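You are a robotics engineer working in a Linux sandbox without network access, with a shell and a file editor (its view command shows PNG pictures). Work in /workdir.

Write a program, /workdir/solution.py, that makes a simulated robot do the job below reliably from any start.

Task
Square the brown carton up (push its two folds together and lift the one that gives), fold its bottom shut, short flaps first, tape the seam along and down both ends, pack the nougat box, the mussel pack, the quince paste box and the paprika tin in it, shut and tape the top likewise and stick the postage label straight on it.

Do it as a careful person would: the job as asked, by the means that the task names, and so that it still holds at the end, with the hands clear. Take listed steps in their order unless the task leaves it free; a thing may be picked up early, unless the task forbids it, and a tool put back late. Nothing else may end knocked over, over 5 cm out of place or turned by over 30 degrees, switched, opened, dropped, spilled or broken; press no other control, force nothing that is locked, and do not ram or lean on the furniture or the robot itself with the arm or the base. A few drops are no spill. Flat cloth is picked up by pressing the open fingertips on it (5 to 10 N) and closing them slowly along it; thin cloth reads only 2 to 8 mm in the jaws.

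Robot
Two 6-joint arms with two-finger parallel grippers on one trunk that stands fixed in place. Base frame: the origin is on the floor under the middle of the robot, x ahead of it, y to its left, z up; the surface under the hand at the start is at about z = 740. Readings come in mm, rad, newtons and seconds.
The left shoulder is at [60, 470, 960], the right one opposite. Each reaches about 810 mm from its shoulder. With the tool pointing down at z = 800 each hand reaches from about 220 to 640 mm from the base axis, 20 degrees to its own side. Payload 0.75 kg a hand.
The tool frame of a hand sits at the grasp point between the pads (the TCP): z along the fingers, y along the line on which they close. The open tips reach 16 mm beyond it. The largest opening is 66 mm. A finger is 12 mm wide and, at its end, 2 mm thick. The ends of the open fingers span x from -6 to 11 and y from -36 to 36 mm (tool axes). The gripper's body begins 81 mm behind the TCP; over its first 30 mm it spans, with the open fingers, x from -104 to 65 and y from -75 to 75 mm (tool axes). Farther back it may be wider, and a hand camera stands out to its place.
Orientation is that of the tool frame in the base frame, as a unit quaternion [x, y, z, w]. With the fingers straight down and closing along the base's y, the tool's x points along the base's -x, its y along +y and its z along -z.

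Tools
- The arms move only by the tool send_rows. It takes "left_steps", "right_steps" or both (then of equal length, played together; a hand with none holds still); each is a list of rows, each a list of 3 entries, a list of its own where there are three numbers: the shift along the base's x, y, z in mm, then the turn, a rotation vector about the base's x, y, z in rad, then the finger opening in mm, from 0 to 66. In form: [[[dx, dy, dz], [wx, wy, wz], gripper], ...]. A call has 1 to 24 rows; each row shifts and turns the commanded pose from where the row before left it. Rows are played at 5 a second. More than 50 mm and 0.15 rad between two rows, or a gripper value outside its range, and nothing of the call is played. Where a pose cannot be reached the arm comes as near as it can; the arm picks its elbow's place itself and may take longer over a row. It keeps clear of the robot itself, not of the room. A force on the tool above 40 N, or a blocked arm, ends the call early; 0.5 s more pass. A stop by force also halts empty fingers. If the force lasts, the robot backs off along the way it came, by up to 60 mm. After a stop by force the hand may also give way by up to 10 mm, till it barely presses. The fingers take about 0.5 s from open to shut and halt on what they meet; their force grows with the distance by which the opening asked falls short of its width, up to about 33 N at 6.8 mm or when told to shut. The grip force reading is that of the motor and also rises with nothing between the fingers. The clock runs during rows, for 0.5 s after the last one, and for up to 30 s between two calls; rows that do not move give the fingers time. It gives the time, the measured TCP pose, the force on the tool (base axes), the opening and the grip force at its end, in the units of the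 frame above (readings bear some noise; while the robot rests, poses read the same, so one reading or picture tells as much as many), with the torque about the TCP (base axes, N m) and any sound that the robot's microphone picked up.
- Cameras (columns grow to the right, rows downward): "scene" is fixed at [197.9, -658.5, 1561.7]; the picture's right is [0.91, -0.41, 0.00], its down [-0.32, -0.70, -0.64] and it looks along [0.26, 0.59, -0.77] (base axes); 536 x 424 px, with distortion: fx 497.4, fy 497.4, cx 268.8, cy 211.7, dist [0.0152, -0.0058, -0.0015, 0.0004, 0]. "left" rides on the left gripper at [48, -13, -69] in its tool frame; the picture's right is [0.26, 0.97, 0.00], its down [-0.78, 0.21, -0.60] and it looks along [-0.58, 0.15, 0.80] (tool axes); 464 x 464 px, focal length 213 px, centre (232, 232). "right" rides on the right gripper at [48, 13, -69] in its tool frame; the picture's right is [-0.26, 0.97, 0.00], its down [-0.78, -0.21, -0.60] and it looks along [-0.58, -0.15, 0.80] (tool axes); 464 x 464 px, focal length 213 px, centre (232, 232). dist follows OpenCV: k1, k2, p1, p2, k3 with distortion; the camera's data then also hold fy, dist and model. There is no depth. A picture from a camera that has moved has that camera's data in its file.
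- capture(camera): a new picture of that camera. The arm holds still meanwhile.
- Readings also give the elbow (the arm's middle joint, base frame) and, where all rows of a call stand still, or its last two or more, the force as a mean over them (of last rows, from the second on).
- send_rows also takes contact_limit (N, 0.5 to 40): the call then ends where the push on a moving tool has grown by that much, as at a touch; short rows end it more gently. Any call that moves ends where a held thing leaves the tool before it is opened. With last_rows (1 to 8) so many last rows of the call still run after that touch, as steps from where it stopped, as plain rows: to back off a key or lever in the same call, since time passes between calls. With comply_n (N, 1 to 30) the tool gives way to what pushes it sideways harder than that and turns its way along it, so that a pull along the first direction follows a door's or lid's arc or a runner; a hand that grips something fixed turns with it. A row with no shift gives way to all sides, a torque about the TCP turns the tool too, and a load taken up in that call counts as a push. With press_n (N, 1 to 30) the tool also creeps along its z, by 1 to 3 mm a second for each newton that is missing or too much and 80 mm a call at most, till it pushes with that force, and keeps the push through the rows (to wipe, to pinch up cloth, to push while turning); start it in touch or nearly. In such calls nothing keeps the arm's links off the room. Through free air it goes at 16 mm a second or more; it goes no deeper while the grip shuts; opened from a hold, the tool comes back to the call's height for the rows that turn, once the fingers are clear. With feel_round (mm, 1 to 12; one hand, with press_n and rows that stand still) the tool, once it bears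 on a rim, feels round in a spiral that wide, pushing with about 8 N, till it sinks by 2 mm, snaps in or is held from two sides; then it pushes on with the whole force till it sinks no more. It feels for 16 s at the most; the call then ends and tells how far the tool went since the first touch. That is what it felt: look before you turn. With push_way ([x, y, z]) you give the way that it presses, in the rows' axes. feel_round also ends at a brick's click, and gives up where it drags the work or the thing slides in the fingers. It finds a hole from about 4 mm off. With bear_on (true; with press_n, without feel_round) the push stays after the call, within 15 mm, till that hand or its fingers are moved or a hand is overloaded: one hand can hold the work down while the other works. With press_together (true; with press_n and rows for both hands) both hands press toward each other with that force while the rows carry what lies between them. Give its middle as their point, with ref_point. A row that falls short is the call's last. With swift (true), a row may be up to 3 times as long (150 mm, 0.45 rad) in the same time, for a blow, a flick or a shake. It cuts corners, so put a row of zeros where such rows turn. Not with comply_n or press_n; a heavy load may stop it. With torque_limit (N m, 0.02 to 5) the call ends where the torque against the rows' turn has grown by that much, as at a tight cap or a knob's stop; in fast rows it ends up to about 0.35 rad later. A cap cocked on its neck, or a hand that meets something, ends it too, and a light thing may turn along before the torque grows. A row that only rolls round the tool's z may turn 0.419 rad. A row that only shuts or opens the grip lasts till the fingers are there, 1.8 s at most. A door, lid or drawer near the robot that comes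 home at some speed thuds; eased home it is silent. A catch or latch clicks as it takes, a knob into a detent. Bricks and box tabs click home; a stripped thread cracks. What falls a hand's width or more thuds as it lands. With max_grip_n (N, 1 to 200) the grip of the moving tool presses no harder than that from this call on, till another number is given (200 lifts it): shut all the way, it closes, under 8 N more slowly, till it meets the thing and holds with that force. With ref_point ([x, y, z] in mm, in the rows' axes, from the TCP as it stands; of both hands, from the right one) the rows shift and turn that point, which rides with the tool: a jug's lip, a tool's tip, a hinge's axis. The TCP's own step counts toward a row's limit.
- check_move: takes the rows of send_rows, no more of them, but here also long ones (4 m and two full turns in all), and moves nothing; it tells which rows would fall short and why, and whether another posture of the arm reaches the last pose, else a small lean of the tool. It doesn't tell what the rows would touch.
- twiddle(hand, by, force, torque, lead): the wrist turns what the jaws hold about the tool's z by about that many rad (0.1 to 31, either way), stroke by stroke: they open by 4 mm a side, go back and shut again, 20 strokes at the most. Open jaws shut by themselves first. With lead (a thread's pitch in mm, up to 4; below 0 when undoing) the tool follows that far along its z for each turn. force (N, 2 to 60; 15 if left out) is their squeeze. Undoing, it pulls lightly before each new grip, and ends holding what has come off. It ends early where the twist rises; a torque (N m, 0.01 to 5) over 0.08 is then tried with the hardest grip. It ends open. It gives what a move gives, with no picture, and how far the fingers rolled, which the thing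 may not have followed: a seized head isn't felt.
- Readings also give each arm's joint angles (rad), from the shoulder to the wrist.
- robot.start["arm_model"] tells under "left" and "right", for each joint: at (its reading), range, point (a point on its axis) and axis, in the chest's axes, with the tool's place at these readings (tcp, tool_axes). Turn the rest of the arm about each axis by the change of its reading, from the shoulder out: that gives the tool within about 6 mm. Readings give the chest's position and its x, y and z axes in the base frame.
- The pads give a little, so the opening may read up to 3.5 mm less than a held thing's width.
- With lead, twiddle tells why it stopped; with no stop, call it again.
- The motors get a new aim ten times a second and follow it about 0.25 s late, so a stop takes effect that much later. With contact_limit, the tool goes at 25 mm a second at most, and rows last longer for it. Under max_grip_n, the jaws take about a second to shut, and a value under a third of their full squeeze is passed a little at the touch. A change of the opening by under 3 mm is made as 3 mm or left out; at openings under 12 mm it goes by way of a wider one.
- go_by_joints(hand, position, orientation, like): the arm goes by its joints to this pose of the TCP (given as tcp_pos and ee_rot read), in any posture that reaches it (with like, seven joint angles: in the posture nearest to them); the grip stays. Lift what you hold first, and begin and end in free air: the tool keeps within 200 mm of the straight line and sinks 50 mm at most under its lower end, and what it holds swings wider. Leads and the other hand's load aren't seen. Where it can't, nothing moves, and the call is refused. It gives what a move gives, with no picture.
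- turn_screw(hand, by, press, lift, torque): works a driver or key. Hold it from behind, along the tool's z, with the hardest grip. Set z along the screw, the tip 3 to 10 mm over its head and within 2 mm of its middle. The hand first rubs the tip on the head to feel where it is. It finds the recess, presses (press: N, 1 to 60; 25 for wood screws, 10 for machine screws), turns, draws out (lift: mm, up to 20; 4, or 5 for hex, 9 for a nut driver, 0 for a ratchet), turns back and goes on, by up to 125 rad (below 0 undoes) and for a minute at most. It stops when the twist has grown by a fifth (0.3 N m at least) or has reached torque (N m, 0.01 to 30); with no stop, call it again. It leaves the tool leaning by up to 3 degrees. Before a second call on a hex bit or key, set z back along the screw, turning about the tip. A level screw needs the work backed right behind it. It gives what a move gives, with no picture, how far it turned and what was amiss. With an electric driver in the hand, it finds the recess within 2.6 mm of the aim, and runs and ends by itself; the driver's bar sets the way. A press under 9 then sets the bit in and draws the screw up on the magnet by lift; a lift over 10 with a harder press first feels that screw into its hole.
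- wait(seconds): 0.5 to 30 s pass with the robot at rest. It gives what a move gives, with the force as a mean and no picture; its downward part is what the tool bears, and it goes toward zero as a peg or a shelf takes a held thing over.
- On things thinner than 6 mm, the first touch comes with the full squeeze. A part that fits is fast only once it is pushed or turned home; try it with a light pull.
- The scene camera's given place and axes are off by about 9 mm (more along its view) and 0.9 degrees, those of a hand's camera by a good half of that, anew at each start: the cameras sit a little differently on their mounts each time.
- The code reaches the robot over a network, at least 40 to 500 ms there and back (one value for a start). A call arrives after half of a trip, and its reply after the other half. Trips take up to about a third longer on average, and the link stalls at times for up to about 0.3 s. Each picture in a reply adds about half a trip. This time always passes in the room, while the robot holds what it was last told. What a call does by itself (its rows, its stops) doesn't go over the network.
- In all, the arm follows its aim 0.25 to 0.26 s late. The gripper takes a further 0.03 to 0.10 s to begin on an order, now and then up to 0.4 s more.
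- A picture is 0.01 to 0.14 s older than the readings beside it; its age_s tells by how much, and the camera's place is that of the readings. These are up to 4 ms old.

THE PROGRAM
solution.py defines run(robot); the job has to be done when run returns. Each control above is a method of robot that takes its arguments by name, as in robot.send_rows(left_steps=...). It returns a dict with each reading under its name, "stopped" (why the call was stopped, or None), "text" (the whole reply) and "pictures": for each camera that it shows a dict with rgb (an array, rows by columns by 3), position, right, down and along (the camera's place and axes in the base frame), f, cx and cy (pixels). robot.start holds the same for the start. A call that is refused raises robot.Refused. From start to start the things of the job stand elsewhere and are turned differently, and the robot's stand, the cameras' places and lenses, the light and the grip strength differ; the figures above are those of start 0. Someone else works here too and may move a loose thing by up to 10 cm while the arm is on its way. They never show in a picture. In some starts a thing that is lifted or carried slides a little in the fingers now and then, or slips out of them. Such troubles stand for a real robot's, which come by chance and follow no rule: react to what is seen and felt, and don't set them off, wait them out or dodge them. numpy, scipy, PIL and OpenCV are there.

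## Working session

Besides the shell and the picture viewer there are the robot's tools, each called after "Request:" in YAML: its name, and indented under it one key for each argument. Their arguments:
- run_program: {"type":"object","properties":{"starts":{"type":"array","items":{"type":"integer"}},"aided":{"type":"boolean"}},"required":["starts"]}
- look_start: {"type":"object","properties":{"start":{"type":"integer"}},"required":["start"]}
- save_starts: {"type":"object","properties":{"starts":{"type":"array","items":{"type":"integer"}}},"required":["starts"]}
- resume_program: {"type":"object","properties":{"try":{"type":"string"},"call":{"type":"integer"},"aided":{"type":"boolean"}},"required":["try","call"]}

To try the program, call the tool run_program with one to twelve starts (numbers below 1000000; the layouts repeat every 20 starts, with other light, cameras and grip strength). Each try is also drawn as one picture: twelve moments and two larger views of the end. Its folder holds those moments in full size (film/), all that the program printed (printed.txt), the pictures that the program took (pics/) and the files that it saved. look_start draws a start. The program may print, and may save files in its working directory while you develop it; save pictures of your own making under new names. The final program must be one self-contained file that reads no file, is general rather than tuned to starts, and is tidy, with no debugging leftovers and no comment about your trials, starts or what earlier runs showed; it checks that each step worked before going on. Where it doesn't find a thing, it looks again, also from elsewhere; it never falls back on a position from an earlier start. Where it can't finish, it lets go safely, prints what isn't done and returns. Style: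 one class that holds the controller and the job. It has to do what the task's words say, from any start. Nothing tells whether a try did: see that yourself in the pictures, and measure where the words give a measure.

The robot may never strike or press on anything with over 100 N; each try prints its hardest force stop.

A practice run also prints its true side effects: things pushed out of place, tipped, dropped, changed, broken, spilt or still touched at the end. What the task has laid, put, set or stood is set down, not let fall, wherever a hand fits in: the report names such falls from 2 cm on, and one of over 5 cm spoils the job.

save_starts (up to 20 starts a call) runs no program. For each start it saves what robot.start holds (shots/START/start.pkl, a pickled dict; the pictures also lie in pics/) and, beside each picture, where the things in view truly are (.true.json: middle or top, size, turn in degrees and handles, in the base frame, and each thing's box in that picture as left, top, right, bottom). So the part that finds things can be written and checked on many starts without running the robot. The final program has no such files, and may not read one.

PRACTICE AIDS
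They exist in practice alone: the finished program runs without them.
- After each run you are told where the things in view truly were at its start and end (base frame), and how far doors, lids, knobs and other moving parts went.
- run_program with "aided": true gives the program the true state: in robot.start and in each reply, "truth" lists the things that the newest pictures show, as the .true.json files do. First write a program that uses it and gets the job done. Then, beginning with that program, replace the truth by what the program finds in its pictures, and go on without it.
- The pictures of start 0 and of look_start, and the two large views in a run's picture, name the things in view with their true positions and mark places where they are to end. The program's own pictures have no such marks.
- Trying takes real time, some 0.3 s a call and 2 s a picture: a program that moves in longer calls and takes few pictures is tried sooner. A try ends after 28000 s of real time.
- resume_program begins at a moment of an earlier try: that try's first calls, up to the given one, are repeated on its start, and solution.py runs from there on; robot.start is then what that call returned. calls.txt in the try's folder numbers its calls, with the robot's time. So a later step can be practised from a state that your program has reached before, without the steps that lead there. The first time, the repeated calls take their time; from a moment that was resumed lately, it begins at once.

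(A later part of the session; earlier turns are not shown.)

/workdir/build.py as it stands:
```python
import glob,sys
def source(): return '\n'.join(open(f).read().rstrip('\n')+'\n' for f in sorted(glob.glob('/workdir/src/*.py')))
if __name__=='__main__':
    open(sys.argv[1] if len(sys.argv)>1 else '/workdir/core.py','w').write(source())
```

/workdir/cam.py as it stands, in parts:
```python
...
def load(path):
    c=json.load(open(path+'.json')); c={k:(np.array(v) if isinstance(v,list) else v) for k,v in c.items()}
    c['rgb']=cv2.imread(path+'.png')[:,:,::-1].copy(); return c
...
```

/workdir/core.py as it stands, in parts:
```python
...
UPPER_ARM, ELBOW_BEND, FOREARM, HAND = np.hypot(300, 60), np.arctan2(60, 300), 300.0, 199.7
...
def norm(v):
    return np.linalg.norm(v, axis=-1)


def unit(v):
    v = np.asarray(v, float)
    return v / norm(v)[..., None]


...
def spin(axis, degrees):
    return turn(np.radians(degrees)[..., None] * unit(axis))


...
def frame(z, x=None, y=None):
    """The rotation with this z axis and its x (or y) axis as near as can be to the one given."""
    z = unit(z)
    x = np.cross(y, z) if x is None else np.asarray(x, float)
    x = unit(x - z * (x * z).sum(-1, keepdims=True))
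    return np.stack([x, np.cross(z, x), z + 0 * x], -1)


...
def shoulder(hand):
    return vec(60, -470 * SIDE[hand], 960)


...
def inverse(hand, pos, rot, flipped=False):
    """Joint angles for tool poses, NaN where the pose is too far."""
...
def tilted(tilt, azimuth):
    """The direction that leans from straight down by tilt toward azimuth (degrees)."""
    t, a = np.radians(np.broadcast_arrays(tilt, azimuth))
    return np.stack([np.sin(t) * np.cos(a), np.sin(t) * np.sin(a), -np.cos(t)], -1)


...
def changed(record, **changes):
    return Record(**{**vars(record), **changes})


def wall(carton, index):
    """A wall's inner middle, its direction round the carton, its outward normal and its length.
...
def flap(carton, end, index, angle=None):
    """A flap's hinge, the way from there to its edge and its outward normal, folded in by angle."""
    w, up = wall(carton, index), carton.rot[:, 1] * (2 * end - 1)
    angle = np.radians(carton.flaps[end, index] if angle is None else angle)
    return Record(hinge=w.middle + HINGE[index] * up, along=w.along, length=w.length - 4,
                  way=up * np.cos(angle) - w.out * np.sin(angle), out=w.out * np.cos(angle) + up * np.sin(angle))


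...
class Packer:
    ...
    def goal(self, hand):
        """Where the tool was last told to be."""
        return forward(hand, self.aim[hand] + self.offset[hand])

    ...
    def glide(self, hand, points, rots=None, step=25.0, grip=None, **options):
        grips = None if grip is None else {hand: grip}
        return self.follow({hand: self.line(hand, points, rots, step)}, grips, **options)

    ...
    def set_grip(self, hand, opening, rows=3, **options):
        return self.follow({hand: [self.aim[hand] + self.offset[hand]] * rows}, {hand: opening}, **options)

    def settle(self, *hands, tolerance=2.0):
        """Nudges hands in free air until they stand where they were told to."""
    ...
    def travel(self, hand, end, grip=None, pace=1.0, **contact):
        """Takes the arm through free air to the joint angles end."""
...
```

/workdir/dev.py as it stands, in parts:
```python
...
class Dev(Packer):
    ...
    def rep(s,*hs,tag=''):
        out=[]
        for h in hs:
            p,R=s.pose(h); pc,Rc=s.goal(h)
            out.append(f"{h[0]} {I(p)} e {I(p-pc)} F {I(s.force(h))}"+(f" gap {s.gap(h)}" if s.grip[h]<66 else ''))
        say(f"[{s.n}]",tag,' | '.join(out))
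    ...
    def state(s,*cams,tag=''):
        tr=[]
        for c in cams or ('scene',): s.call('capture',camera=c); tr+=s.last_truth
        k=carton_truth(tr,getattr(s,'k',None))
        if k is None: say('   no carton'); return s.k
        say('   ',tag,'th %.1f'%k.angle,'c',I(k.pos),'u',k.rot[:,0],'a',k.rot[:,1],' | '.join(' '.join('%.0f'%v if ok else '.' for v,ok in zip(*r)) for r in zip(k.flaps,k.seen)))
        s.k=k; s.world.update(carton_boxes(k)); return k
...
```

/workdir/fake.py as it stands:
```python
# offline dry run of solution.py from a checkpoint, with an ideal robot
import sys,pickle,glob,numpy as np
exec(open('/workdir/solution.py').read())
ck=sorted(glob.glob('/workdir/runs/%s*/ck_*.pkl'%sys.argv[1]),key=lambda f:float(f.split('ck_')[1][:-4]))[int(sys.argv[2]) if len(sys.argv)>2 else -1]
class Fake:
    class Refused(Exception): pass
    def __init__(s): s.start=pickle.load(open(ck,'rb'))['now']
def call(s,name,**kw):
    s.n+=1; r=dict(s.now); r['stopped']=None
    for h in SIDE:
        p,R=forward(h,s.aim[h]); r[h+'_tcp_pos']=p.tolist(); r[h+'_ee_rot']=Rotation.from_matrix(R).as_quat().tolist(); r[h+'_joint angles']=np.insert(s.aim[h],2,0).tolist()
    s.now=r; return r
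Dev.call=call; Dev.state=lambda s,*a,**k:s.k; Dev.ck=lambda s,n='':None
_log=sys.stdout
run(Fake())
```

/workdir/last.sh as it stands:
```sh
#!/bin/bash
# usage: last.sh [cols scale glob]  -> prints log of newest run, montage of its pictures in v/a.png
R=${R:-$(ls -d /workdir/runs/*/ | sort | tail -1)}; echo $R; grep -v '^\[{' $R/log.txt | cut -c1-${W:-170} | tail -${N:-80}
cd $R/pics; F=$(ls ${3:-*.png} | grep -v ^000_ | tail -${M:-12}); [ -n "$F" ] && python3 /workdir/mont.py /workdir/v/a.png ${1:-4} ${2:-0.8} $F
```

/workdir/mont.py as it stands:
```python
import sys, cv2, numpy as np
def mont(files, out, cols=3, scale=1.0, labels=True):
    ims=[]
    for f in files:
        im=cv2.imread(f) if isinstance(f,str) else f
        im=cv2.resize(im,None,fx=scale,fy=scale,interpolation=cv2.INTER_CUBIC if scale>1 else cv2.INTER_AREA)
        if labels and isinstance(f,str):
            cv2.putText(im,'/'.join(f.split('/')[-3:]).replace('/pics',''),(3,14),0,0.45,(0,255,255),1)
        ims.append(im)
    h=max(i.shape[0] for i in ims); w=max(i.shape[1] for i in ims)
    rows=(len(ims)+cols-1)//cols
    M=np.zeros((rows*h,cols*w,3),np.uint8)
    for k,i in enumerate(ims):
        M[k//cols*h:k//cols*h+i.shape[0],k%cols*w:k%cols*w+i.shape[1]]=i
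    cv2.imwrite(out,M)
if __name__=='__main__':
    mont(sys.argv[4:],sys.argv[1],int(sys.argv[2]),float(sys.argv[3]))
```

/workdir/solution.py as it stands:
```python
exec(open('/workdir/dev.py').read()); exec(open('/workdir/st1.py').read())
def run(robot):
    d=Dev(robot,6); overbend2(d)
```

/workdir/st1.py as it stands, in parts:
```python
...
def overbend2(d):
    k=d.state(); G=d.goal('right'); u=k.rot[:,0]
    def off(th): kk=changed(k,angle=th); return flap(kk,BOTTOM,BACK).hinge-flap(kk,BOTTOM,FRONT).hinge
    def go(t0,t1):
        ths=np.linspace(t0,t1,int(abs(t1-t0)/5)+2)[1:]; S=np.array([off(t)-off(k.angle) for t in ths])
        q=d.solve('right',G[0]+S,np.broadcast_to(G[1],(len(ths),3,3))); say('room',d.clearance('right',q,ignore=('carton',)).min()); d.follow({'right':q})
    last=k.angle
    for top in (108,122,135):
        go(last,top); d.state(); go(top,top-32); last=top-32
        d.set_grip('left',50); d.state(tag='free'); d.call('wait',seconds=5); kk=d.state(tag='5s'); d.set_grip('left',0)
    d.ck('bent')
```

Request:
resume_program:
  try: "runs/039_start6"
  call: 64
  aided: true

```text
start 6: the program crashed; ended at 83 s after 1 calls; force stops 0; side effects: carton back bottom is still touched; carton front bottom is still touched; picture: runs/040_start6/film.png
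truly, at the start (base frame, mm): brown carton middle [431.0, -128.0, 742.0], turned -90.0 degrees; nougat box middle [572.0, 200.0, 759.0], turned 87.0 degrees; brown carton inside top [388.0, -128.0, 816.0], turned -90.0 degrees; mussel pack middle [486.0, 193.0, 762.0], turned 82.0 degrees; quince paste box middle [398.0, 326.0, 766.0], turned 81.0 degrees; paprika tin middle [518.0, 315.0, 781.0], turned 91.0 degrees; postage label middle [372.0, 203.0, 823.0], turned 85.0 degrees; label feeder middle [346.0, 206.0, 785.0], turned 85.0 degrees; brown carton left bottom flap middle [349.0, -95.0, 748.0], turned to 0.0 degrees (shut 90.0, open 0.0); brown carton front bottom flap middle [345.0, -128.0, 742.0], turned to 0.0 degrees (shut 90.0, open 0.0); brown carton left wall middle [431.0, -95.0, 748.0], turned to 2.0 degrees (shut 90.0, open 0.0); parcel board middle [451.0, 246.0, 744.0], turned 85.0 degrees; brown carton left top flap middle [512.0, -95.0, 748.0], turned to 0.0 degrees (shut 90.0, open 0.0); brown carton back bottom flap middle [346.0, -273.0, 751.0], turned to 0.0 degrees (shut 90.0, open 0.0); brown carton front top flap middle [516.0, -128.0, 742.0], turned to 0.0 degrees (shut 90.0, open 0.0); brown carton back wall middle [431.0, -273.0, 751.0], turned to 178.0 degrees (shut 90.0, open 0.0)
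truly, at the end (base frame, mm): brown carton middle [335.0, -146.0, 862.0], turned -100.0 degrees; nougat box middle [572.0, 200.0, 759.0], turned 87.0 degrees; brown carton inside top [408.0, -159.0, 904.0], turned -100.0 degrees; mussel pack middle [486.0, 193.0, 762.0], turned 82.0 degrees; quince paste box middle [398.0, 326.0, 766.0], turned 81.0 degrees; paprika tin middle [518.0, 315.0, 781.0], turned 91.0 degrees; postage label middle [372.0, 203.0, 823.0], turned 85.0 degrees; brown carton back bottom flap middle [479.0, -179.0, 947.0], turned to 0.5 degrees (shut 90.0, open 0.0); brown carton front bottom flap middle [335.0, -146.0, 947.0], turned to -0.1 degrees (shut 90.0, open 0.0); brown carton back wall middle [480.0, -178.0, 862.0], turned to 92.8 degrees (shut 90.0, open 0.0); brown carton left bottom flap middle [426.0, -57.0, 943.0], turned to 0.0 degrees (shut 90.0, open 0.0); brown carton right bottom flap middle [388.0, -267.0, 943.0], turned to 0.0 degrees (shut 90.0, open 0.0); brown carton left wall middle [426.0, -57.0, 862.0], turned to 87.2 degrees (shut 90.0, open 0.0); brown carton right wall middle [389.0, -267.0, 861.0], turned to 87.2 degrees (shut 90.0, open 0.0); brown carton back top flap middle [480.0, -178.0, 777.0], turned to -0.6 degrees (shut 90.0, open 0.0); brown carton front top flap middle [336.0, -145.0, 777.0], turned to 1.4 degrees (shut 90.0, open 0.0)
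truly, parts that move: brown carton left bottom flap turns from 90 (shut) to 0 (open) degrees: 0 at the start, 0 to 0 on the way, 0 at the end; brown carton front bottom flap turns from 90 (shut) to 0 (open) degrees: 0 at the start, -0.3 to 0.4 on the way, -0.1 at the end; brown carton left wall turns from 90 (shut) to 0 (open) degrees: 2 at the start, 2 to 87.2 on the way, 87.2 at the end; brown carton left top flap turns from 90 (shut) to 0 (open) degrees: 0 at the start, 0 to 0 on the way, 0 at the end; brown carton back bottom flap turns from 90 (shut) to 0 (open) degrees: 0 at the start, -0.1 to 0.5 on the way, 0.5 at the end; brown carton front top flap turns from 90 (shut) to 0 (open) degrees: 0 at the start, 0 to 2.4 on the way, 1.4 at the end; brown carton back wall turns from 90 (shut) to 0 (open) degrees: 178 at the start, 92.8 to 178 on the way, 92.8 at the end; brown carton right bottom flap turns from 90 (shut) to 0 (open) degrees: 0 at the start, 0 to 0 on the way, 0 at the end
Traceback (most recent call last):
  File "solution.py", line 3, in run
    d=Dev(robot,6); overbend2(d)
                    ~~~~~~~~~^^^
  File "<string>", line 100, in overbend2
  File "<string>", line 97, in go
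  File "/workdir/core.py", line 334, in solve
    raise RuntimeError(f"the {hand} hand cannot reach")
RuntimeError: the right hand cannot reach
```

```bash
cd /workdir && M=12 ./last.sh 4 0.7
```

```text
/workdir/runs/040_start6/
loaded /workdir/runs/039_start6/ck_82.70.pkl
     th 87.2 c 407 -162 862 u [-0.17 -0.98 -0.  ] a [ 0.  0. -1.] -0 0 0 0 | 1 . -1 .
```

```bash
cd /workdir && python3 - <<'EOF'
s=open('st1.py').read()
s=s.replace("""    k=d.state(); G=d.goal('right'); u=k.rot[:,0]
""","""    k=d.state(); f=flap(k,BOTTOM,BACK); d.set_grip('right',14); p,R=d.goal('right'); d.glide('right',p-50*f.along,spin(f.out,40*np.sign(np.cross(f.out,R[:,2])@f.along))@R); d.set_grip('right',0)
    k=d.state(); G=d.goal('right'); u=k.rot[:,0]; say(G)
""")
open('st1.py','w').write(s)
EOF
python3 fake.py 039 2>&1| tail -32 | grep -v '^\['
```

```text
loaded /workdir/runs/039_start6/ck_82.70.pkl
(array([ 470.  , -224.15,  975.33]), array([[-0.18, -0.98,  0.07],
       [-0.89,  0.19,  0.42],
       [-0.42,  0.01, -0.91]]))
room 32.83525362770075
room 41.18201557772541
room 1.0121151736296525
room 10.491707271524582
room -18.983597894292824
room -12.72212505335603
```

```bash
cd /workdir && sed -i 's/p-50\*f.along,spin(f.out,40/p-72*f.along,spin(f.out,50/; s/for top in (108,122,135)/for top in (108,120,130)/' st1.py; python3 fake.py 039 2>&1| tail -32 | grep room
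```

```text
room 56.219716075358676
room 60.0
room 28.38519115307618
room 39.06420050069441
room 4.93576035271942
room 15.644241941164672
```

Request:
resume_program:
  try: "runs/039_start6"
  call: 64
  aided: true

```text
start 6: the program ran to its end; ended at 132 s after 30 calls; force stops 0; side effects: carton back bottom is still touched; carton front bottom is still touched; picture: runs/041_start6/film.png
truly, at the start (base frame, mm): brown carton middle [431.0, -128.0, 742.0], turned -90.0 degrees; nougat box middle [572.0, 200.0, 759.0], turned 87.0 degrees; brown carton inside top [388.0, -128.0, 816.0], turned -90.0 degrees; mussel pack middle [486.0, 193.0, 762.0], turned 82.0 degrees; quince paste box middle [398.0, 326.0, 766.0], turned 81.0 degrees; paprika tin middle [518.0, 315.0, 781.0], turned 91.0 degrees; postage label middle [372.0, 203.0, 823.0], turned 85.0 degrees; label feeder middle [346.0, 206.0, 785.0], turned 85.0 degrees; brown carton left bottom flap middle [349.0, -95.0, 748.0], turned to 0.0 degrees (shut 90.0, open 0.0); brown carton front bottom flap middle [345.0, -128.0, 742.0], turned to 0.0 degrees (shut 90.0, open 0.0); brown carton left wall middle [431.0, -95.0, 748.0], turned to 2.0 degrees (shut 90.0, open 0.0); parcel board middle [451.0, 246.0, 744.0], turned 85.0 degrees; brown carton left top flap middle [512.0, -95.0, 748.0], turned to 0.0 degrees (shut 90.0, open 0.0); brown carton back bottom flap middle [346.0, -273.0, 751.0], turned to 0.0 degrees (shut 90.0, open 0.0); brown carton front top flap middle [516.0, -128.0, 742.0], turned to 0.0 degrees (shut 90.0, open 0.0); brown carton back wall middle [431.0, -273.0, 751.0], turned to 178.0 degrees (shut 90.0, open 0.0)
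truly, at the end (base frame, mm): brown carton middle [367.0, -79.0, 862.0], turned -101.0 degrees; nougat box middle [572.0, 200.0, 759.0], turned 87.0 degrees; brown carton inside top [440.0, -93.0, 904.0], turned -101.0 degrees; mussel pack middle [486.0, 193.0, 762.0], turned 82.0 degrees; quince paste box middle [398.0, 326.0, 766.0], turned 81.0 degrees; paprika tin middle [518.0, 315.0, 781.0], turned 91.0 degrees; postage label middle [372.0, 203.0, 823.0], turned 85.0 degrees; brown carton back bottom flap middle [495.0, -156.0, 947.0], turned to -1.9 degrees (shut 90.0, open 0.0); brown carton front bottom flap middle [365.0, -79.0, 947.0], turned to -2.9 degrees (shut 90.0, open 0.0); brown carton right bottom flap middle [410.0, -222.0, 943.0], turned to 0.0 degrees (shut 90.0, open 0.0); brown carton back wall middle [495.0, -156.0, 862.0], turned to 111.0 degrees (shut 90.0, open 0.0); brown carton left bottom flap middle [451.0, -13.0, 943.0], turned to 0.0 degrees (shut 90.0, open 0.0); brown carton right wall middle [411.0, -222.0, 862.0], turned to 69.0 degrees (shut 90.0, open 0.0); brown carton left wall middle [451.0, -13.0, 862.0], turned to 69.0 degrees (shut 90.0, open 0.0); brown carton back top flap middle [494.0, -156.0, 777.0], turned to 0.8 degrees (shut 90.0, open 0.0); brown carton front top flap middle [369.0, -79.0, 777.0], turned to 1.5 degrees (shut 90.0, open 0.0)
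truly, parts that move: brown carton left bottom flap turns from 90 (shut) to 0 (open) degrees: 0 at the start, 0 to 0 on the way, 0 at the end; brown carton front bottom flap turns from 90 (shut) to 0 (open) degrees: 0 at the start, -6.9 to 0.8 on the way, -2.9 at the end; brown carton left wall turns from 90 (shut) to 0 (open) degrees: 2 at the start, 2 to 104.9 on the way, 69 at the end; brown carton left top flap turns from 90 (shut) to 0 (open) degrees: 0 at the start, 0 to 0 on the way, 0 at the end; brown carton back bottom flap turns from 90 (shut) to 0 (open) degrees: 0 at the start, -8.5 to 1.9 on the way, -1.9 at the end; brown carton front top flap turns from 90 (shut) to 0 (open) degrees: 0 at the start, -1.4 to 4.2 on the way, 1.5 at the end; brown carton back wall turns from 90 (shut) to 0 (open) degrees: 178 at the start, 75.1 to 178 on the way, 111 at the end; brown carton right bottom flap turns from 90 (shut) to 0 (open) degrees: 0 at the start, 0 to 0 on the way, 0 at the end
CK bent 94
```

```bash
cd /workdir && M=12 ./last.sh 4 0.7
```

```text
/workdir/runs/041_start6/
loaded /workdir/runs/039_start6/ck_82.70.pkl
     th 87.2 c 407 -162 862 u [-0.17 -0.98 -0.  ] a [ 0.  0. -1.] -0 0 0 0 | 1 . -1 .
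[66]  r 482 -176 980 e 3 -1 5 F -6 -5 -4 gap 14.3
[67]  r 465 -241 981 e -1 5 6 F 9 6 1 gap 14.7
[68]  r 464 -239 982 e -2 7 7 F 4 6 0 gap 3.1
     th 59.3 c 400 -194 861 u [-0.16 -0.99 -0.  ] a [-0.  0. -1.] -3 0 -6 0 | -1 . 1 .
(array([ 466.27, -245.83,  975.2 ]), array([[-0.16, -0.98,  0.09],
       [-0.8 ,  0.19,  0.57],
       [-0.57,  0.02, -0.82]]))
room 13.560893129665693
[70]  r 498 -129 983 e -1 1 8 F -10 -6 3 gap 2.4
     th 104.9 c 419 -138 861 u [-0.15 -0.99  0.  ] a [-0. -0. -1.] -3 0 -4 0 | -1 . 1 .
room 24.544397948130324
[72]  r 485 -204 982 e -4 6 7 F 9 7 1 gap 2.4
[73]  l 346 -135 985 e 10 3 12 F -9 14 -2 gap 50.4
    free th 61.8 c 426 -167 861 u [-0.18 -0.98  0.  ] a [-0. -0. -1.] -1 0 -1 0 | -1 . 1 .
    5s th 61.8 c 426 -168 862 u [-0.18 -0.98  0.  ] a [ 0. -0. -1.] -1 0 -1 0 | -1 . 1 .
[77]  l 349 -135 987 e 14 4 14 F -3 8 0 gap 2.8
room -13.82262823151936
[78]  r 497 -105 984 e 6 -4 8 F -8 -10 1 gap 2.4
     th 104.2 c 423 -114 861 u [-0.16 -0.99  0.  ] a [ 0. -0. -1.] -0 0 1 0 | 3 . 1 .
room -2.483017037710578
[80]  r 494 -175 983 e -3 6 8 F 9 9 1 gap 2.4
[81]  l 346 -136 982 e 10 2 10 F -6 11 -3 gap 50.0
    free th 64.5 c 435 -141 861 u [-0.18 -0.98 -0.  ] a [ 0. -0. -1.] -1 0 -1 0 | -1 . 1 .
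    5s th 64.4 c 436 -141 862 u [-0.18 -0.98  0.  ] a [ 0. -0. -1.] -1 0 -1 0 | -1 . 1 .
[85]  l 351 -135 987 e 15 4 14 F 5 -5 5 gap 2.8
room -25.3706847194604
[86]  r 498 -98 983 e 18 -19 8 F -5 -20 2 gap 2.4
     th 97.9 c 425 -98 861 u [-0.16 -0.99 -0.  ] a [ 0.  0. -1.] 1 0 2 0 | 4 . 1 .
room -26.263475069451868
[88]  r 497 -151 983 e -3 5 8 F 11 8 1 gap 2.4
[89]  l 347 -136 985 e 11 2 12 F 4 -8 2 gap 50.4
    free th 68.8 c 434 -119 861 u [-0.18 -0.98  0.  ] a [-0. -0. -1.] -1 0 -1 0 | -0 1 1 .
    5s th 68.4 c 434 -120 862 u [-0.18 -0.98  0.  ] a [ 0. -0. -1.] -1 0 -1 0 | -0 1 1 .
[93]  l 351 -136 979 e 15 3 6 F 6 -9 -1 gap 2.4
CK bent call 94 t 132.3
```

```bash
cd /workdir && cat >> st1.py <<'EOF'
def standing(pos,yaw,angle,up=-1,flaps=None):
    u=spin(Z,yaw)@X
    return Record(pos=np.array(pos,float),rot=np.column_stack([u,up*Z,np.cross(u,up*Z)]),angle=angle,flaps=np.zeros((2,4)) if flaps is None else flaps)
def carry(k,G,kk):
    T=kk.rot@k.rot.T; return wall(kk,BACK).middle+T@(G[0]-wall(k,BACK).middle),T@G[1]
def overbend3(d):
    d.set_grip('left',40); p,R=d.goal('left'); d.glide('left',p-80*R[:,2]); k=d.state(); G=d.goal('right'); d.verbose=False
    T=vec(390,-30,890)
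    def at(th,gap=0):
        yaw=-90-np.degrees(np.arctan2(145*np.sin(np.radians(th)),210+145*np.cos(np.radians(th))))
        kk=standing((0,0,k.pos[2]),yaw,th); w=wall(kk,LEFT); c=w.middle+w.along*47+w.out*(BOARD+gap); kk.pos[:2]+=(T-c)[:2]; return kk
    def go(t0,t1,gap=0):
        ths=np.linspace(t0,t1,int(abs(t1-t0)/6)+2); ps=[carry(k,G,at(t,gap*(i==len(ths)-1))) for i,t in enumerate(ths)]
        d.glide('right',np.array([p for p,_ in ps]),np.array([r for _,r in ps]))
    d.travel('left',inverse('left',vec(380,150,1000),frame(tilted(55,-90),x=Z)),grip=0,ignore=('carton',))
    d.glide('right',*carry(k,G,at(65,20))); d.state()
    R=frame(tilted(62,-95),x=Z); d.glide('left',T-R@TIP,R); d.settle('left'); d.verbose=True
    last=65
    for top in (115,128,140,150):
        go(last,top); kk=d.state(); d.rep('left'); go(top,top-58); last=top-58; kk=d.state(tag='free')
        if kk.angle>86: break
    d.ck('bent')
EOF
sed -i 's/overbend2(d)/overbend3(d)/' solution.py; python3 fake.py 041 2>&1| tail -12
```

```text
[100]  r 439 -147 975 e 0 0 0 F 4 6 -2 gap 2.4
[100]  l 391 -16 898 e 0 -0 0 F 6 -8 0 gap 2.4
[101]  r 419 -227 975 e 0 0 0 F 4 6 -2 gap 2.4
[102]  r 442 -123 975 e 0 0 0 F 4 6 -2 gap 2.4
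[102]  l 391 -16 898 e 0 -0 0 F 6 -8 0 gap 2.4
[103]  r 424 -214 975 e 0 0 0 F 4 6 -2 gap 2.4
[104]  r 442 -97 975 e -0 0 0 F 4 6 -2 gap 2.4
[104]  l 391 -16 898 e 0 -0 0 F 6 -8 0 gap 2.4
[105]  r 429 -199 975 e -0 0 0 F 4 6 -2 gap 2.4
[106]  r 441 -75 975 e 0 -0 0 F 4 6 -2 gap 2.4
[106]  l 391 -16 898 e 0 -0 0 F 6 -8 0 gap 2.4
[107]  r 433 -185 975 e 0 0 0 F 4 6 -2 gap 2.4
```

Request:
resume_program:
  try: "runs/041_start6"
  call: 94
  aided: true

```text
start 6: the program crashed; ended at 140 s after 6 calls; force stops 3, the hardest at 40 N; side effects: carton back bottom is still touched; carton front bottom is still touched; picture: runs/042_start6/film.png
truly, at the start (base frame, mm): brown carton middle [431.0, -128.0, 742.0], turned -90.0 degrees; nougat box middle [572.0, 200.0, 759.0], turned 87.0 degrees; brown carton inside top [388.0, -128.0, 816.0], turned -90.0 degrees; mussel pack middle [486.0, 193.0, 762.0], turned 82.0 degrees; quince paste box middle [398.0, 326.0, 766.0], turned 81.0 degrees; paprika tin middle [518.0, 315.0, 781.0], turned 91.0 degrees; postage label middle [372.0, 203.0, 823.0], turned 85.0 degrees; label feeder middle [346.0, 206.0, 785.0], turned 85.0 degrees; brown carton left bottom flap middle [349.0, -95.0, 748.0], turned to 0.0 degrees (shut 90.0, open 0.0); brown carton front bottom flap middle [345.0, -128.0, 742.0], turned to 0.0 degrees (shut 90.0, open 0.0); brown carton left wall middle [431.0, -95.0, 748.0], turned to 2.0 degrees (shut 90.0, open 0.0); parcel board middle [451.0, 246.0, 744.0], turned 85.0 degrees; brown carton left top flap middle [512.0, -95.0, 748.0], turned to 0.0 degrees (shut 90.0, open 0.0); brown carton back bottom flap middle [346.0, -273.0, 751.0], turned to 0.0 degrees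 (shut 90.0, open 0.0); brown carton front top flap middle [516.0, -128.0, 742.0], turned to 0.0 degrees (shut 90.0, open 0.0); brown carton back wall middle [431.0, -273.0, 751.0], turned to 178.0 degrees (shut 90.0, open 0.0)
truly, at the end (base frame, mm): brown carton middle [387.0, 89.0, 901.0], turned -129.0 degrees; nougat box middle [572.0, 200.0, 759.0], turned 87.0 degrees; brown carton inside top [454.0, 40.0, 924.0], turned -129.0 degrees; mussel pack middle [486.0, 193.0, 762.0], turned 82.0 degrees; quince paste box middle [398.0, 326.0, 766.0], turned 81.0 degrees; paprika tin middle [518.0, 315.0, 781.0], turned 91.0 degrees; postage label middle [372.0, 203.0, 823.0], turned 85.0 degrees; brown carton back bottom flap middle [433.0, -68.0, 973.0], turned to -22.2 degrees (shut 90.0, open 0.0); brown carton front bottom flap middle [390.0, 107.0, 977.0], turned to -48.4 degrees (shut 90.0, open 0.0); brown carton right bottom flap middle [351.0, -64.0, 999.0], turned to 0.0 degrees (shut 90.0, open 0.0); brown carton back wall middle [397.0, -59.0, 898.0], turned to 136.6 degrees (shut 90.0, open 0.0); brown carton right wall middle [325.0, -65.0, 922.0], turned to 43.4 degrees (shut 90.0, open 0.0); brown carton left bottom flap middle [484.0, 95.0, 955.0], turned to 0.0 degrees (shut 90.0, open 0.0); brown carton left wall middle [459.0, 95.0, 878.0], turned to 43.4 degrees (shut 90.0, open 0.0); brown carton front top flap middle [361.0, 88.0, 820.0], turned to 1.2 degrees (shut 90.0, open 0.0); brown carton back top flap middle [370.0, -58.0, 818.0], turned to 1.4 degrees (shut 90.0, open 0.0)
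truly, parts that move: brown carton left bottom flap turns from 90 (shut) to 0 (open) degrees: 0 at the start, 0 to 0 on the way, 0 at the end; brown carton front bottom flap turns from 90 (shut) to 0 (open) degrees: 0 at the start, -48.5 to 0.8 on the way, -48.4 at the end; brown carton left wall turns from 90 (shut) to 0 (open) degrees: 2 at the start, 2 to 104.9 on the way, 43.4 at the end; brown carton left top flap turns from 90 (shut) to 0 (open) degrees: 0 at the start, 0 to 0 on the way, 0 at the end; brown carton back bottom flap turns from 90 (shut) to 0 (open) degrees: 0 at the start, -22.2 to 1.9 on the way, -22.2 at the end; brown carton front top flap turns from 90 (shut) to 0 (open) degrees: 0 at the start, -1.4 to 4.2 on the way, 1.2 at the end; brown carton back wall turns from 90 (shut) to 0 (open) degrees: 178 at the start, 75.1 to 178 on the way, 136.6 at the end; brown carton right bottom flap turns from 90 (shut) to 0 (open) degrees: 0 at the start, 0 to 0 on the way, 0 at the end
Traceback (most recent call last):
  File "solution.py", line 3, in run
    d=Dev(robot,6); overbend3(d)
                    ~~~~~~~~~^^^
  File "<string>", line 118, in overbend3
  File "/workdir/core.py", line 545, in travel
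    raise RuntimeError(f"the {hand} arm was stopped on its way")
RuntimeError: the left arm was stopped on its way
```

```bash
cd /workdir && M=8 ./last.sh 4 0.7
```

```text
/workdir/runs/042_start6/
loaded /workdir/runs/041_start6/ck_132.30.pkl
[95]  l 351 -135 983 e 15 3 10 F 2 -6 4 gap 40.2
  ! left hand out of reach, approa row 1 (row 1: the arm is stretched; short by 37.0 mm and 0.017 rad)
[96]  l 351 -135 983 e 0 0 0 F 2 -4 2 gap 40.2
     th 66.9 c 434 -118 862 u [-0.18 -0.98  0.  ] a [ 0. -0. -1.] -1 0 -1 0 | 1 1 1 .
  STOPPED stopped in row 7 (left hand): the force on the tool passed its limit at 40 N (the readings are from after the 
  STOPPED stopped in row 6 (left hand): the force on the tool passed its limit at 40 N (the readings are from after the 
  STOPPED stopped in row 4 (left hand): the force on the tool passed its limit at 40 N (the readings are from after the 
```

View /workdir/v/a.png

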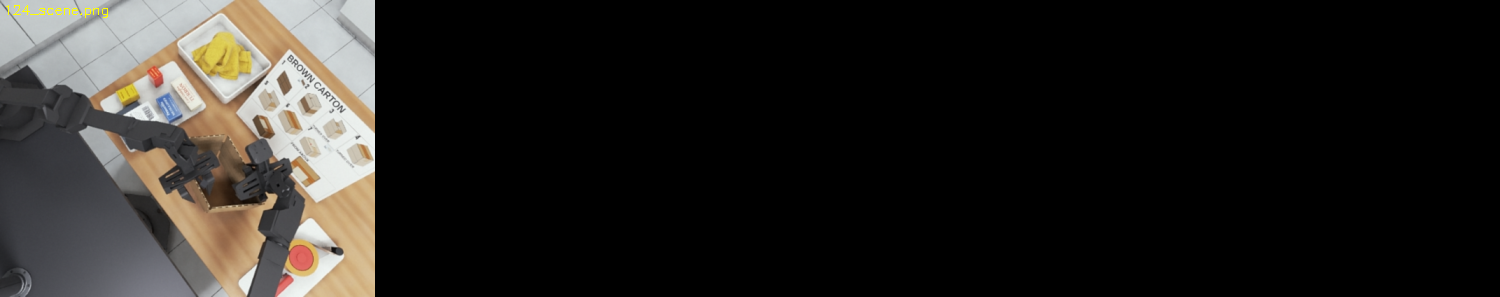

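```bash
cd /workdir && cat > /tmp/t.py <<'EOF'
exec(open('/workdir/dev.py').read())
d=pickle.load(open('/workdir/runs/041_start6/ck_132.30.pkl','rb'))
h='left'; print(d['aim'][h],d['now'][h+'_joint angles'],d['trim'][h],d['slip'][h])
p,R=d['sent'][h]; print(p,d['now'][h+'_tcp_pos'],norm(p-HAND*R[:,2]-shoulder(h)),inverse(h,p,R))
for s in (20,40,80): print(norm(p-(HAND+s)*R[:,2]-shoulder(h)))
EOF
python3 /tmp/t.py; tail -5 runs/042_start6/calls.txt | cut -c1-300; grep -h "stretched" runs/*/log.txt runs/*/printed.txt | cut -c1-150 | head
```

```text
[1.02 1.01 0.33 0.43 1.34 2.42] [1.002, 0.995, 0.0, 0.347, 0.421, 1.306, 2.398] [-0.  0. -0. -0.  0.  0.] [ 1.  1. -1. -1.  1.  1.]
[ 336.3 -137.6  983.2] [352.7, -134.4, 982.3] 604.9264402516521 [1.02 1.01 0.31 0.42 1.35 2.43]
601.9184268809556
599.5628300037894
596.8376463735927
96 135.0 s send_rows
97 135.0 s capture
98 136.9 s send_rows
99 138.6 s send_rows
100 139.9 s send_rows
  ! left hand out of reach, approa row 1 (row 1: the arm is stretched; short by 37.0 mm and 0.017 rad)
```

```bash
cd /workdir && python3 - <<'EOF'
s=open('st1.py').read()
s=s.replace("""    d.set_grip('left',40); p,R=d.goal('left'); d.glide('left',p-80*R[:,2]); k=d.state(); G=d.goal('right'); d.verbose=False
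""","""    if hasattr(d.robot,'check_move'):
      for h,way in (('left',vec(.5,-.85,0)),('left',vec(.9,-.3,-.3))):
        p,R=d.sent[h]; w0=p-HAND*R[:,2]-shoulder(h); rows=[np.round(unit(way)*572-w0,1)]+[np.round(unit(way)*3,2)]*12
        r=d.robot.check_move(left_steps=[[x.tolist(),[0,0,0],66] for x in rows]); say(r['text'][:400])
    k=d.state(); f=flap(k,BOTTOM,BACK); d.set_grip('right',14); p,R=d.goal('right'); d.glide('right',p-40*f.along,spin(f.out,40*np.sign(np.cross(f.out,R[:,2])@f.along))@R); d.set_grip('right',0)
    k=d.state(); G=d.goal('right'); d.verbose=False
""").replace("at(65,20)","at(40,20)").replace("last=65","last=40")
open('st1.py','w').write(s)
EOF
python3 fake.py 038 2>&1| tail -4
```

```text
[64]  r 405 -231 975 e 0 -0 -0 F -12 -8 -2 gap 2.4
[65]  r 412 -103 975 e 0 0 0 F -12 -8 -2 gap 2.4
[65]  l 391 -16 898 e 0 -0 0 F 4 -5 1 gap 65.8
[66]  r 406 -216 975 e 0 0 -0 F -12 -8 -2 gap 2.4
```

Request:
resume_program:
  try: "runs/038_start6"
  call: 52
  aided: true

```text
start 6: the program ran to its end; ended at 103 s after 27 calls; force stops 1, the hardest at 44 N; side effects: carton left is still touched; carton left bottom is still touched; carton back bottom is still touched; picture: runs/043_start6/film.png
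truly, at the start (base frame, mm): brown carton middle [431.0, -128.0, 742.0], turned -90.0 degrees; nougat box middle [572.0, 200.0, 759.0], turned 87.0 degrees; brown carton inside top [388.0, -128.0, 816.0], turned -90.0 degrees; mussel pack middle [486.0, 193.0, 762.0], turned 82.0 degrees; quince paste box middle [398.0, 326.0, 766.0], turned 81.0 degrees; paprika tin middle [518.0, 315.0, 781.0], turned 91.0 degrees; postage label middle [372.0, 203.0, 823.0], turned 85.0 degrees; label feeder middle [346.0, 206.0, 785.0], turned 85.0 degrees; brown carton left bottom flap middle [349.0, -95.0, 748.0], turned to 0.0 degrees (shut 90.0, open 0.0); brown carton front bottom flap middle [345.0, -128.0, 742.0], turned to 0.0 degrees (shut 90.0, open 0.0); brown carton left wall middle [431.0, -95.0, 748.0], turned to 2.0 degrees (shut 90.0, open 0.0); parcel board middle [451.0, 246.0, 744.0], turned 85.0 degrees; brown carton left top flap middle [512.0, -95.0, 748.0], turned to 0.0 degrees (shut 90.0, open 0.0); brown carton back bottom flap middle [346.0, -273.0, 751.0], turned to 0.0 degrees (shut 90.0, open 0.0); brown carton front top flap middle [516.0, -128.0, 742.0], turned to 0.0 degrees (shut 90.0, open 0.0); brown carton back wall middle [431.0, -273.0, 751.0], turned to 178.0 degrees (shut 90.0, open 0.0)
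truly, at the end (base frame, mm): brown carton middle [319.0, -111.0, 861.0], turned -131.0 degrees; nougat box middle [572.0, 200.0, 759.0], turned 87.0 degrees; brown carton inside top [375.0, -159.0, 904.0], turned -131.0 degrees; mussel pack middle [486.0, 193.0, 762.0], turned 82.0 degrees; quince paste box middle [398.0, 326.0, 766.0], turned 81.0 degrees; paprika tin middle [518.0, 315.0, 781.0], turned 91.0 degrees; postage label middle [372.0, 203.0, 823.0], turned 85.0 degrees; brown carton back bottom flap middle [430.0, -207.0, 948.0], turned to 2.0 degrees (shut 90.0, open 0.0); brown carton left bottom flap middle [445.0, -78.0, 943.0], turned to -1.0 degrees (shut 90.0, open 0.0); brown carton left wall middle [446.0, -79.0, 862.0], turned to 89.9 degrees (shut 90.0, open 0.0); brown carton right bottom flap middle [305.0, -240.0, 943.0], turned to 0.0 degrees (shut 90.0, open 0.0); brown carton front bottom flap middle [318.0, -110.0, 947.0], turned to -1.2 degrees (shut 90.0, open 0.0); brown carton back wall middle [431.0, -209.0, 863.0], turned to 90.1 degrees (shut 90.0, open 0.0); brown carton right wall middle [305.0, -241.0, 862.0], turned to 89.9 degrees (shut 90.0, open 0.0); brown carton left top flap middle [447.0, -79.0, 781.0], turned to -1.4 degrees (shut 90.0, open 0.0); brown carton front top flap middle [320.0, -111.0, 776.0], turned to -0.4 degrees (shut 90.0, open 0.0)
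truly, parts that move: brown carton left bottom flap turns from 90 (shut) to 0 (open) degrees: 0 at the start, -8 to 0.2 on the way, -1 at the end; brown carton front bottom flap turns from 90 (shut) to 0 (open) degrees: 0 at the start, -1.2 to 0.4 on the way, -1.2 at the end; brown carton left wall turns from 90 (shut) to 0 (open) degrees: 2 at the start, 2 to 135 on the way, 89.9 at the end; brown carton left top flap turns from 90 (shut) to 0 (open) degrees: 0 at the start, -1.4 to 0 on the way, -1.4 at the end; brown carton back bottom flap turns from 90 (shut) to 0 (open) degrees: 0 at the start, -0.8 to 4.6 on the way, 2 at the end; brown carton front top flap turns from 90 (shut) to 0 (open) degrees: 0 at the start, -0.4 to 0.3 on the way, -0.4 at the end; brown carton back wall turns from 90 (shut) to 0 (open) degrees: 178 at the start, 45 to 178 on the way, 90.1 at the end; brown carton right bottom flap turns from 90 (shut) to 0 (open) degrees: 0 at the start, 0 to 0 on the way, 0 at the end
CK bent 77
```

```bash
cd /workdir && W=420 M=8 ./last.sh 4 0.7
```

```text
/workdir/runs/043_start6/
loaded /workdir/runs/038_start6/ck_68.70.pkl
left hand would fall short: row 10, 11, 12, 13 (row 10: joint 2 at its end (1 is at the shoulder); short by 5.0 mm and 0.0 rad; no clear posture reaches the last pose from here; it does with the tool turned by [-0.506, -0.035, -0.105] rad about the base axes)
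left hand would fall short: row 1, 2, 3, 4, 5, 6, 7, 8, 9, 10, 11, 12, 13 (row 1: joint 2 at its end (1 is at the shoulder); short by 25.0 mm and 0.0 rad; no clear posture reaches the last pose from here)
     th 35.8 c 407 -162 862 u [-0.19 -0.98 -0.  ] a [ 0.01  0.   -1.  ] 0 0 -0 0 | . 1 -1 .
[54]  r 441 -227 981 e 3 -0 6 F -6 -6 -4 gap 14.3
[55]  r 432 -267 980 e 2 -0 5 F 12 4 1 gap 14.3
[56]  r 432 -267 980 e 2 -1 5 F 10 4 -0 gap 2.4
     th 35.8 c 408 -162 862 u [-0.19 -0.98  0.  ] a [ 0.01 -0.   -1.  ] 0 0 -0 0 | . 1 -1 .
     th 26.7 c 378 -178 862 u [-0.29 -0.96 -0.  ] a [ 0.01 -0.   -1.  ] 0 0 -1 0 | . 1 -1 .
  STOPPED stopped in row 3 (left hand): the force on the tool passed its limit at 44 N (the readings are from after the 
[65]  r 396 -293 979 e 0 0 0 F 10 2 2 gap 2.8
     th 47.2 c 382 -190 861 u [-0.4  -0.92 -0.  ] a [ 0.  0. -1.] -1 0 2 -6 | 0 . . -1
[66]  l 397 -17 915 e 0 0 0 F 1 -0 2 gap 0.0
[67]  r 398 -269 980 e -0 -5 5 F 12 2 -1 gap 4.2
    free th 67.4 c 379 -176 862 u [-0.54 -0.84 -0.  ] a [ 0.01 -0.   -1.  ] -1 0 2 -3 | 0 . . -1
[69]  r 415 -159 981 e 6 -9 6 F -2 -11 -4 gap 4.2
     th 126.6 c 379 -115 862 u [-0.8 -0.6 -0. ] a [ 0.01 -0.   -1.  ] -1 0 3 0 | -0 . . -1
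[70]  l 395 -17 915 e -2 -1 -0 F -3 4 2 gap 0.0
[71]  r 400 -253 980 e -0 -4 6 F 11 3 -2 gap 4.2
    free th 79.4 c 377 -167 862 u [-0.61 -0.79 -0.  ] a [ 0.01 -0.   -1.  ] -1 0 2 0 | -0 . . -1
[73]  r 419 -138 982 e 9 -13 7 F -1 -16 -2 gap 3.8
     th 135.0 c 382 -108 862 u [-0.78 -0.62  0.  ] a [ 0.01 -0.01 -1.  ] -1 0 5 -1 | . . 0 -1
[74]  l 394 -18 915 e -4 -1 0 F -4 6 1 gap 0.0
[75]  r 403 -237 981 e -0 -5 6 F 12 4 -2 gap 4.2
    free th 90.1 c 375 -160 862 u [-0.66 -0.75 -0.  ] a [ 0.01 -0.   -1.  ] -1 0 2 -1 | -0 . . -1
CK bent call 77 t 102.8
```

View /workdir/v/a.png

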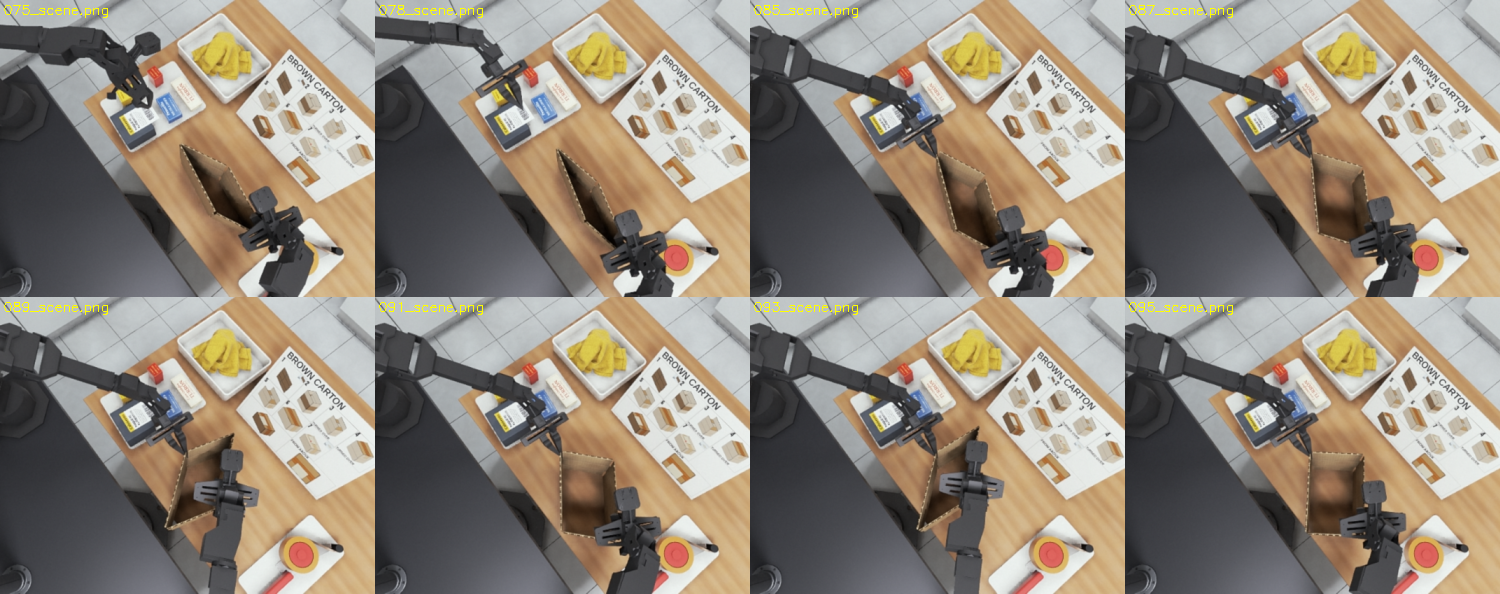

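```bash
cd /workdir && cat >> st1.py <<'EOF'
def overbend4(d):
    k=d.state(); G=d.goal('right'); d.verbose=False
    p0,R0=d.goal('left')
    def at(th):
        kk=changed(k,angle=th); kk.pos=kk.pos+(wall(k,BACK).middle-wall(kk,BACK).middle); return kk
    def back(): d.glide('left',p0+vec(15,45,10))
    back(); d.state(tag='free')
    A0=wall(k,LEFT); A0=A0.middle+72.5*A0.along
    for top in (145,):
        d.glide('left',p0)
        ps=[]
        for th in np.linspace(90,top+8,10):
            yaw=-90-np.degrees(np.arctan2(145*np.sin(np.radians(th)),210+145*np.cos(np.radians(th))))
            kk=standing((0,0,k.pos[2]),yaw+5,th); w=wall(kk,LEFT); kk.pos[:2]+=(A0-w.middle-72.5*w.along)[:2]; ps.append(carry(k,G,kk))
        P,R=np.array([p for p,_ in ps]),np.array([r for _,r in ps])
        d.glide('right',P,R); d.state(); d.rep(*SIDE); d.glide('right',P[::-1],R[::-1]); back(); kk=d.state(tag='free')
    d.ck('bent')
    d.glide('left',p0+vec(15,60,90))
    def tip(a,r,i=LEFT): f=flap(kk,BOTTOM,i,a); return f.hinge+r*f.way+(BOARD+3)*f.out
    w=wall(kk,LEFT); last=-15
    R=frame(unit(-w.out*.9-Z+vec(0,-.5,0)),x=-Z); d.travel('left',inverse('left',tip(-15,45)-R@TIP,R),ignore=('carton',))
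    for top in (60,90,115):
        d.glide('left',[tip(a,45)-R@TIP for a in np.linspace(last,top,8)]); d.state(); d.rep(*SIDE); last=top-65
        d.glide('left',[tip(a,45)-R@TIP for a in np.linspace(top,last,6)]); d.state(tag='free'); d.rep(*SIDE)
EOF
sed -i 's/overbend3(d)/overbend4(d)/' solution.py; python3 fake.py 043 2>&1| tail -4
```

```text
  File "/workdir/core.py", line 460, in passable
    return clear(np.linspace(a, b, int(np.abs(b - a) @ JOINT_COST / 0.07) + 3)).all()
                                   ~~~^^^^^^^^^^^^^^^^^^^^^^^^^^^^^^^^^^^
ValueError: cannot convert float NaN to integer
```

```bash
cd /workdir && python3 - <<'EOF'
s=open('st1.py').read()
s=s.replace("""    d.glide('left',p0+vec(15,60,90))
""","""    d.glide('left',p0+vec(15,90,90)); d.glide('right',*carry(kk,d.goal('right'),standing((380,-150,kk.pos[2]),-90,kk.angle))); kk=d.state() if d.now['t']!=d.robot.start['t'] else standing((380,-150,862),-90,90)
""").replace("unit(-w.out*.9-Z+vec(0,-.5,0)),x=-Z)","tilted(38,-90),x=Z)")
open('st1.py','w').write(s)
EOF
python3 fake.py 043 2>&1| tail -4
```

```text
[88]  l 380 -80 926 e -0 -0 0 F -4 2 1 gap 0.0 | r 475 -156 974 e -0 -0 0 F 11 4 -1 gap 4.2
[89]  l 380 -48 963 e 0 -0 -0 F -4 2 1 gap 0.0 | r 475 -156 974 e -0 -0 0 F 11 4 -1 gap 4.2
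[90]  l 380 -79 907 e 0 0 0 F -4 2 1 gap 0.0 | r 475 -156 974 e -0 -0 0 F 11 4 -1 gap 4.2
[91]  l 380 -65 954 e 0 -0 -0 F -4 2 1 gap 0.0 | r 475 -156 974 e -0 -0 0 F 11 4 -1 gap 4.2
```

Request:
resume_program:
  try: "runs/043_start6"
  call: 77
  aided: true

```text
start 6: the program ran to its end; ended at 102 s after 0 calls; force stops 1, the hardest at 44 N; side effects: carton left is still touched; carton left bottom is still touched; carton back bottom is still touched; picture: runs/044_start6/film.png
truly, at the start (base frame, mm): brown carton middle [431.0, -128.0, 742.0], turned -90.0 degrees; nougat box middle [572.0, 200.0, 759.0], turned 87.0 degrees; brown carton inside top [388.0, -128.0, 816.0], turned -90.0 degrees; mussel pack middle [486.0, 193.0, 762.0], turned 82.0 degrees; quince paste box middle [398.0, 326.0, 766.0], turned 81.0 degrees; paprika tin middle [518.0, 315.0, 781.0], turned 91.0 degrees; postage label middle [372.0, 203.0, 823.0], turned 85.0 degrees; label feeder middle [346.0, 206.0, 785.0], turned 85.0 degrees; brown carton left bottom flap middle [349.0, -95.0, 748.0], turned to 0.0 degrees (shut 90.0, open 0.0); brown carton front bottom flap middle [345.0, -128.0, 742.0], turned to 0.0 degrees (shut 90.0, open 0.0); brown carton left wall middle [431.0, -95.0, 748.0], turned to 2.0 degrees (shut 90.0, open 0.0); parcel board middle [451.0, 246.0, 744.0], turned 85.0 degrees; brown carton left top flap middle [512.0, -95.0, 748.0], turned to 0.0 degrees (shut 90.0, open 0.0); brown carton back bottom flap middle [346.0, -273.0, 751.0], turned to 0.0 degrees (shut 90.0, open 0.0); brown carton front top flap middle [516.0, -128.0, 742.0], turned to 0.0 degrees (shut 90.0, open 0.0); brown carton back wall middle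 [431.0, -273.0, 751.0], turned to 178.0 degrees (shut 90.0, open 0.0)
truly, at the end (base frame, mm): brown carton middle [319.0, -111.0, 862.0], turned -131.0 degrees; nougat box middle [572.0, 200.0, 759.0], turned 87.0 degrees; brown carton inside top [375.0, -160.0, 904.0], turned -131.0 degrees; mussel pack middle [486.0, 193.0, 762.0], turned 82.0 degrees; quince paste box middle [398.0, 326.0, 766.0], turned 81.0 degrees; paprika tin middle [518.0, 315.0, 781.0], turned 91.0 degrees; postage label middle [372.0, 203.0, 823.0], turned 85.0 degrees; brown carton back bottom flap middle [430.0, -207.0, 948.0], turned to 2.0 degrees (shut 90.0, open 0.0); brown carton left bottom flap middle [445.0, -78.0, 943.0], turned to -1.0 degrees (shut 90.0, open 0.0); brown carton left wall middle [446.0, -79.0, 862.0], turned to 90.1 degrees (shut 90.0, open 0.0); brown carton right bottom flap middle [305.0, -240.0, 943.0], turned to 0.0 degrees (shut 90.0, open 0.0); brown carton front bottom flap middle [318.0, -110.0, 947.0], turned to -1.2 degrees (shut 90.0, open 0.0); brown carton back wall middle [432.0, -208.0, 863.0], turned to 89.9 degrees (shut 90.0, open 0.0); brown carton right wall middle [305.0, -240.0, 862.0], turned to 90.1 degrees (shut 90.0, open 0.0); brown carton left top flap middle [447.0, -79.0, 781.0], turned to -1.4 degrees (shut 90.0, open 0.0); brown carton front top flap middle [320.0, -111.0, 776.0], turned to -0.4 degrees (shut 90.0, open 0.0)
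truly, parts that move: brown carton left bottom flap turns from 90 (shut) to 0 (open) degrees: 0 at the start, -8 to 0.2 on the way, -1 at the end; brown carton front bottom flap turns from 90 (shut) to 0 (open) degrees: 0 at the start, -1.2 to 0.4 on the way, -1.2 at the end; brown carton left wall turns from 90 (shut) to 0 (open) degrees: 2 at the start, 2 to 135 on the way, 90.1 at the end; brown carton left top flap turns from 90 (shut) to 0 (open) degrees: 0 at the start, -1.4 to 0 on the way, -1.4 at the end; brown carton back bottom flap turns from 90 (shut) to 0 (open) degrees: 0 at the start, -0.8 to 4.6 on the way, 2 at the end; brown carton front top flap turns from 90 (shut) to 0 (open) degrees: 0 at the start, -0.4 to 0.3 on the way, -0.4 at the end; brown carton back wall turns from 90 (shut) to 0 (open) degrees: 178 at the start, 45 to 178 on the way, 89.9 at the end; brown carton right bottom flap turns from 90 (shut) to 0 (open) degrees: 0 at the start, 0 to 0 on the way, 0 at the end
NO CHECKPOINT
```

```bash
cd /workdir && M=12 ./last.sh 4 0.7
```

```text
/workdir/runs/044_start6/grep: /workdir/runs/044_start6//log.txt: No such file or directory
./last.sh: line 4: cd: /workdir/runs/044_start6//pics: No such file or directory
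ls: cannot access '*.png': No such file or directory
```

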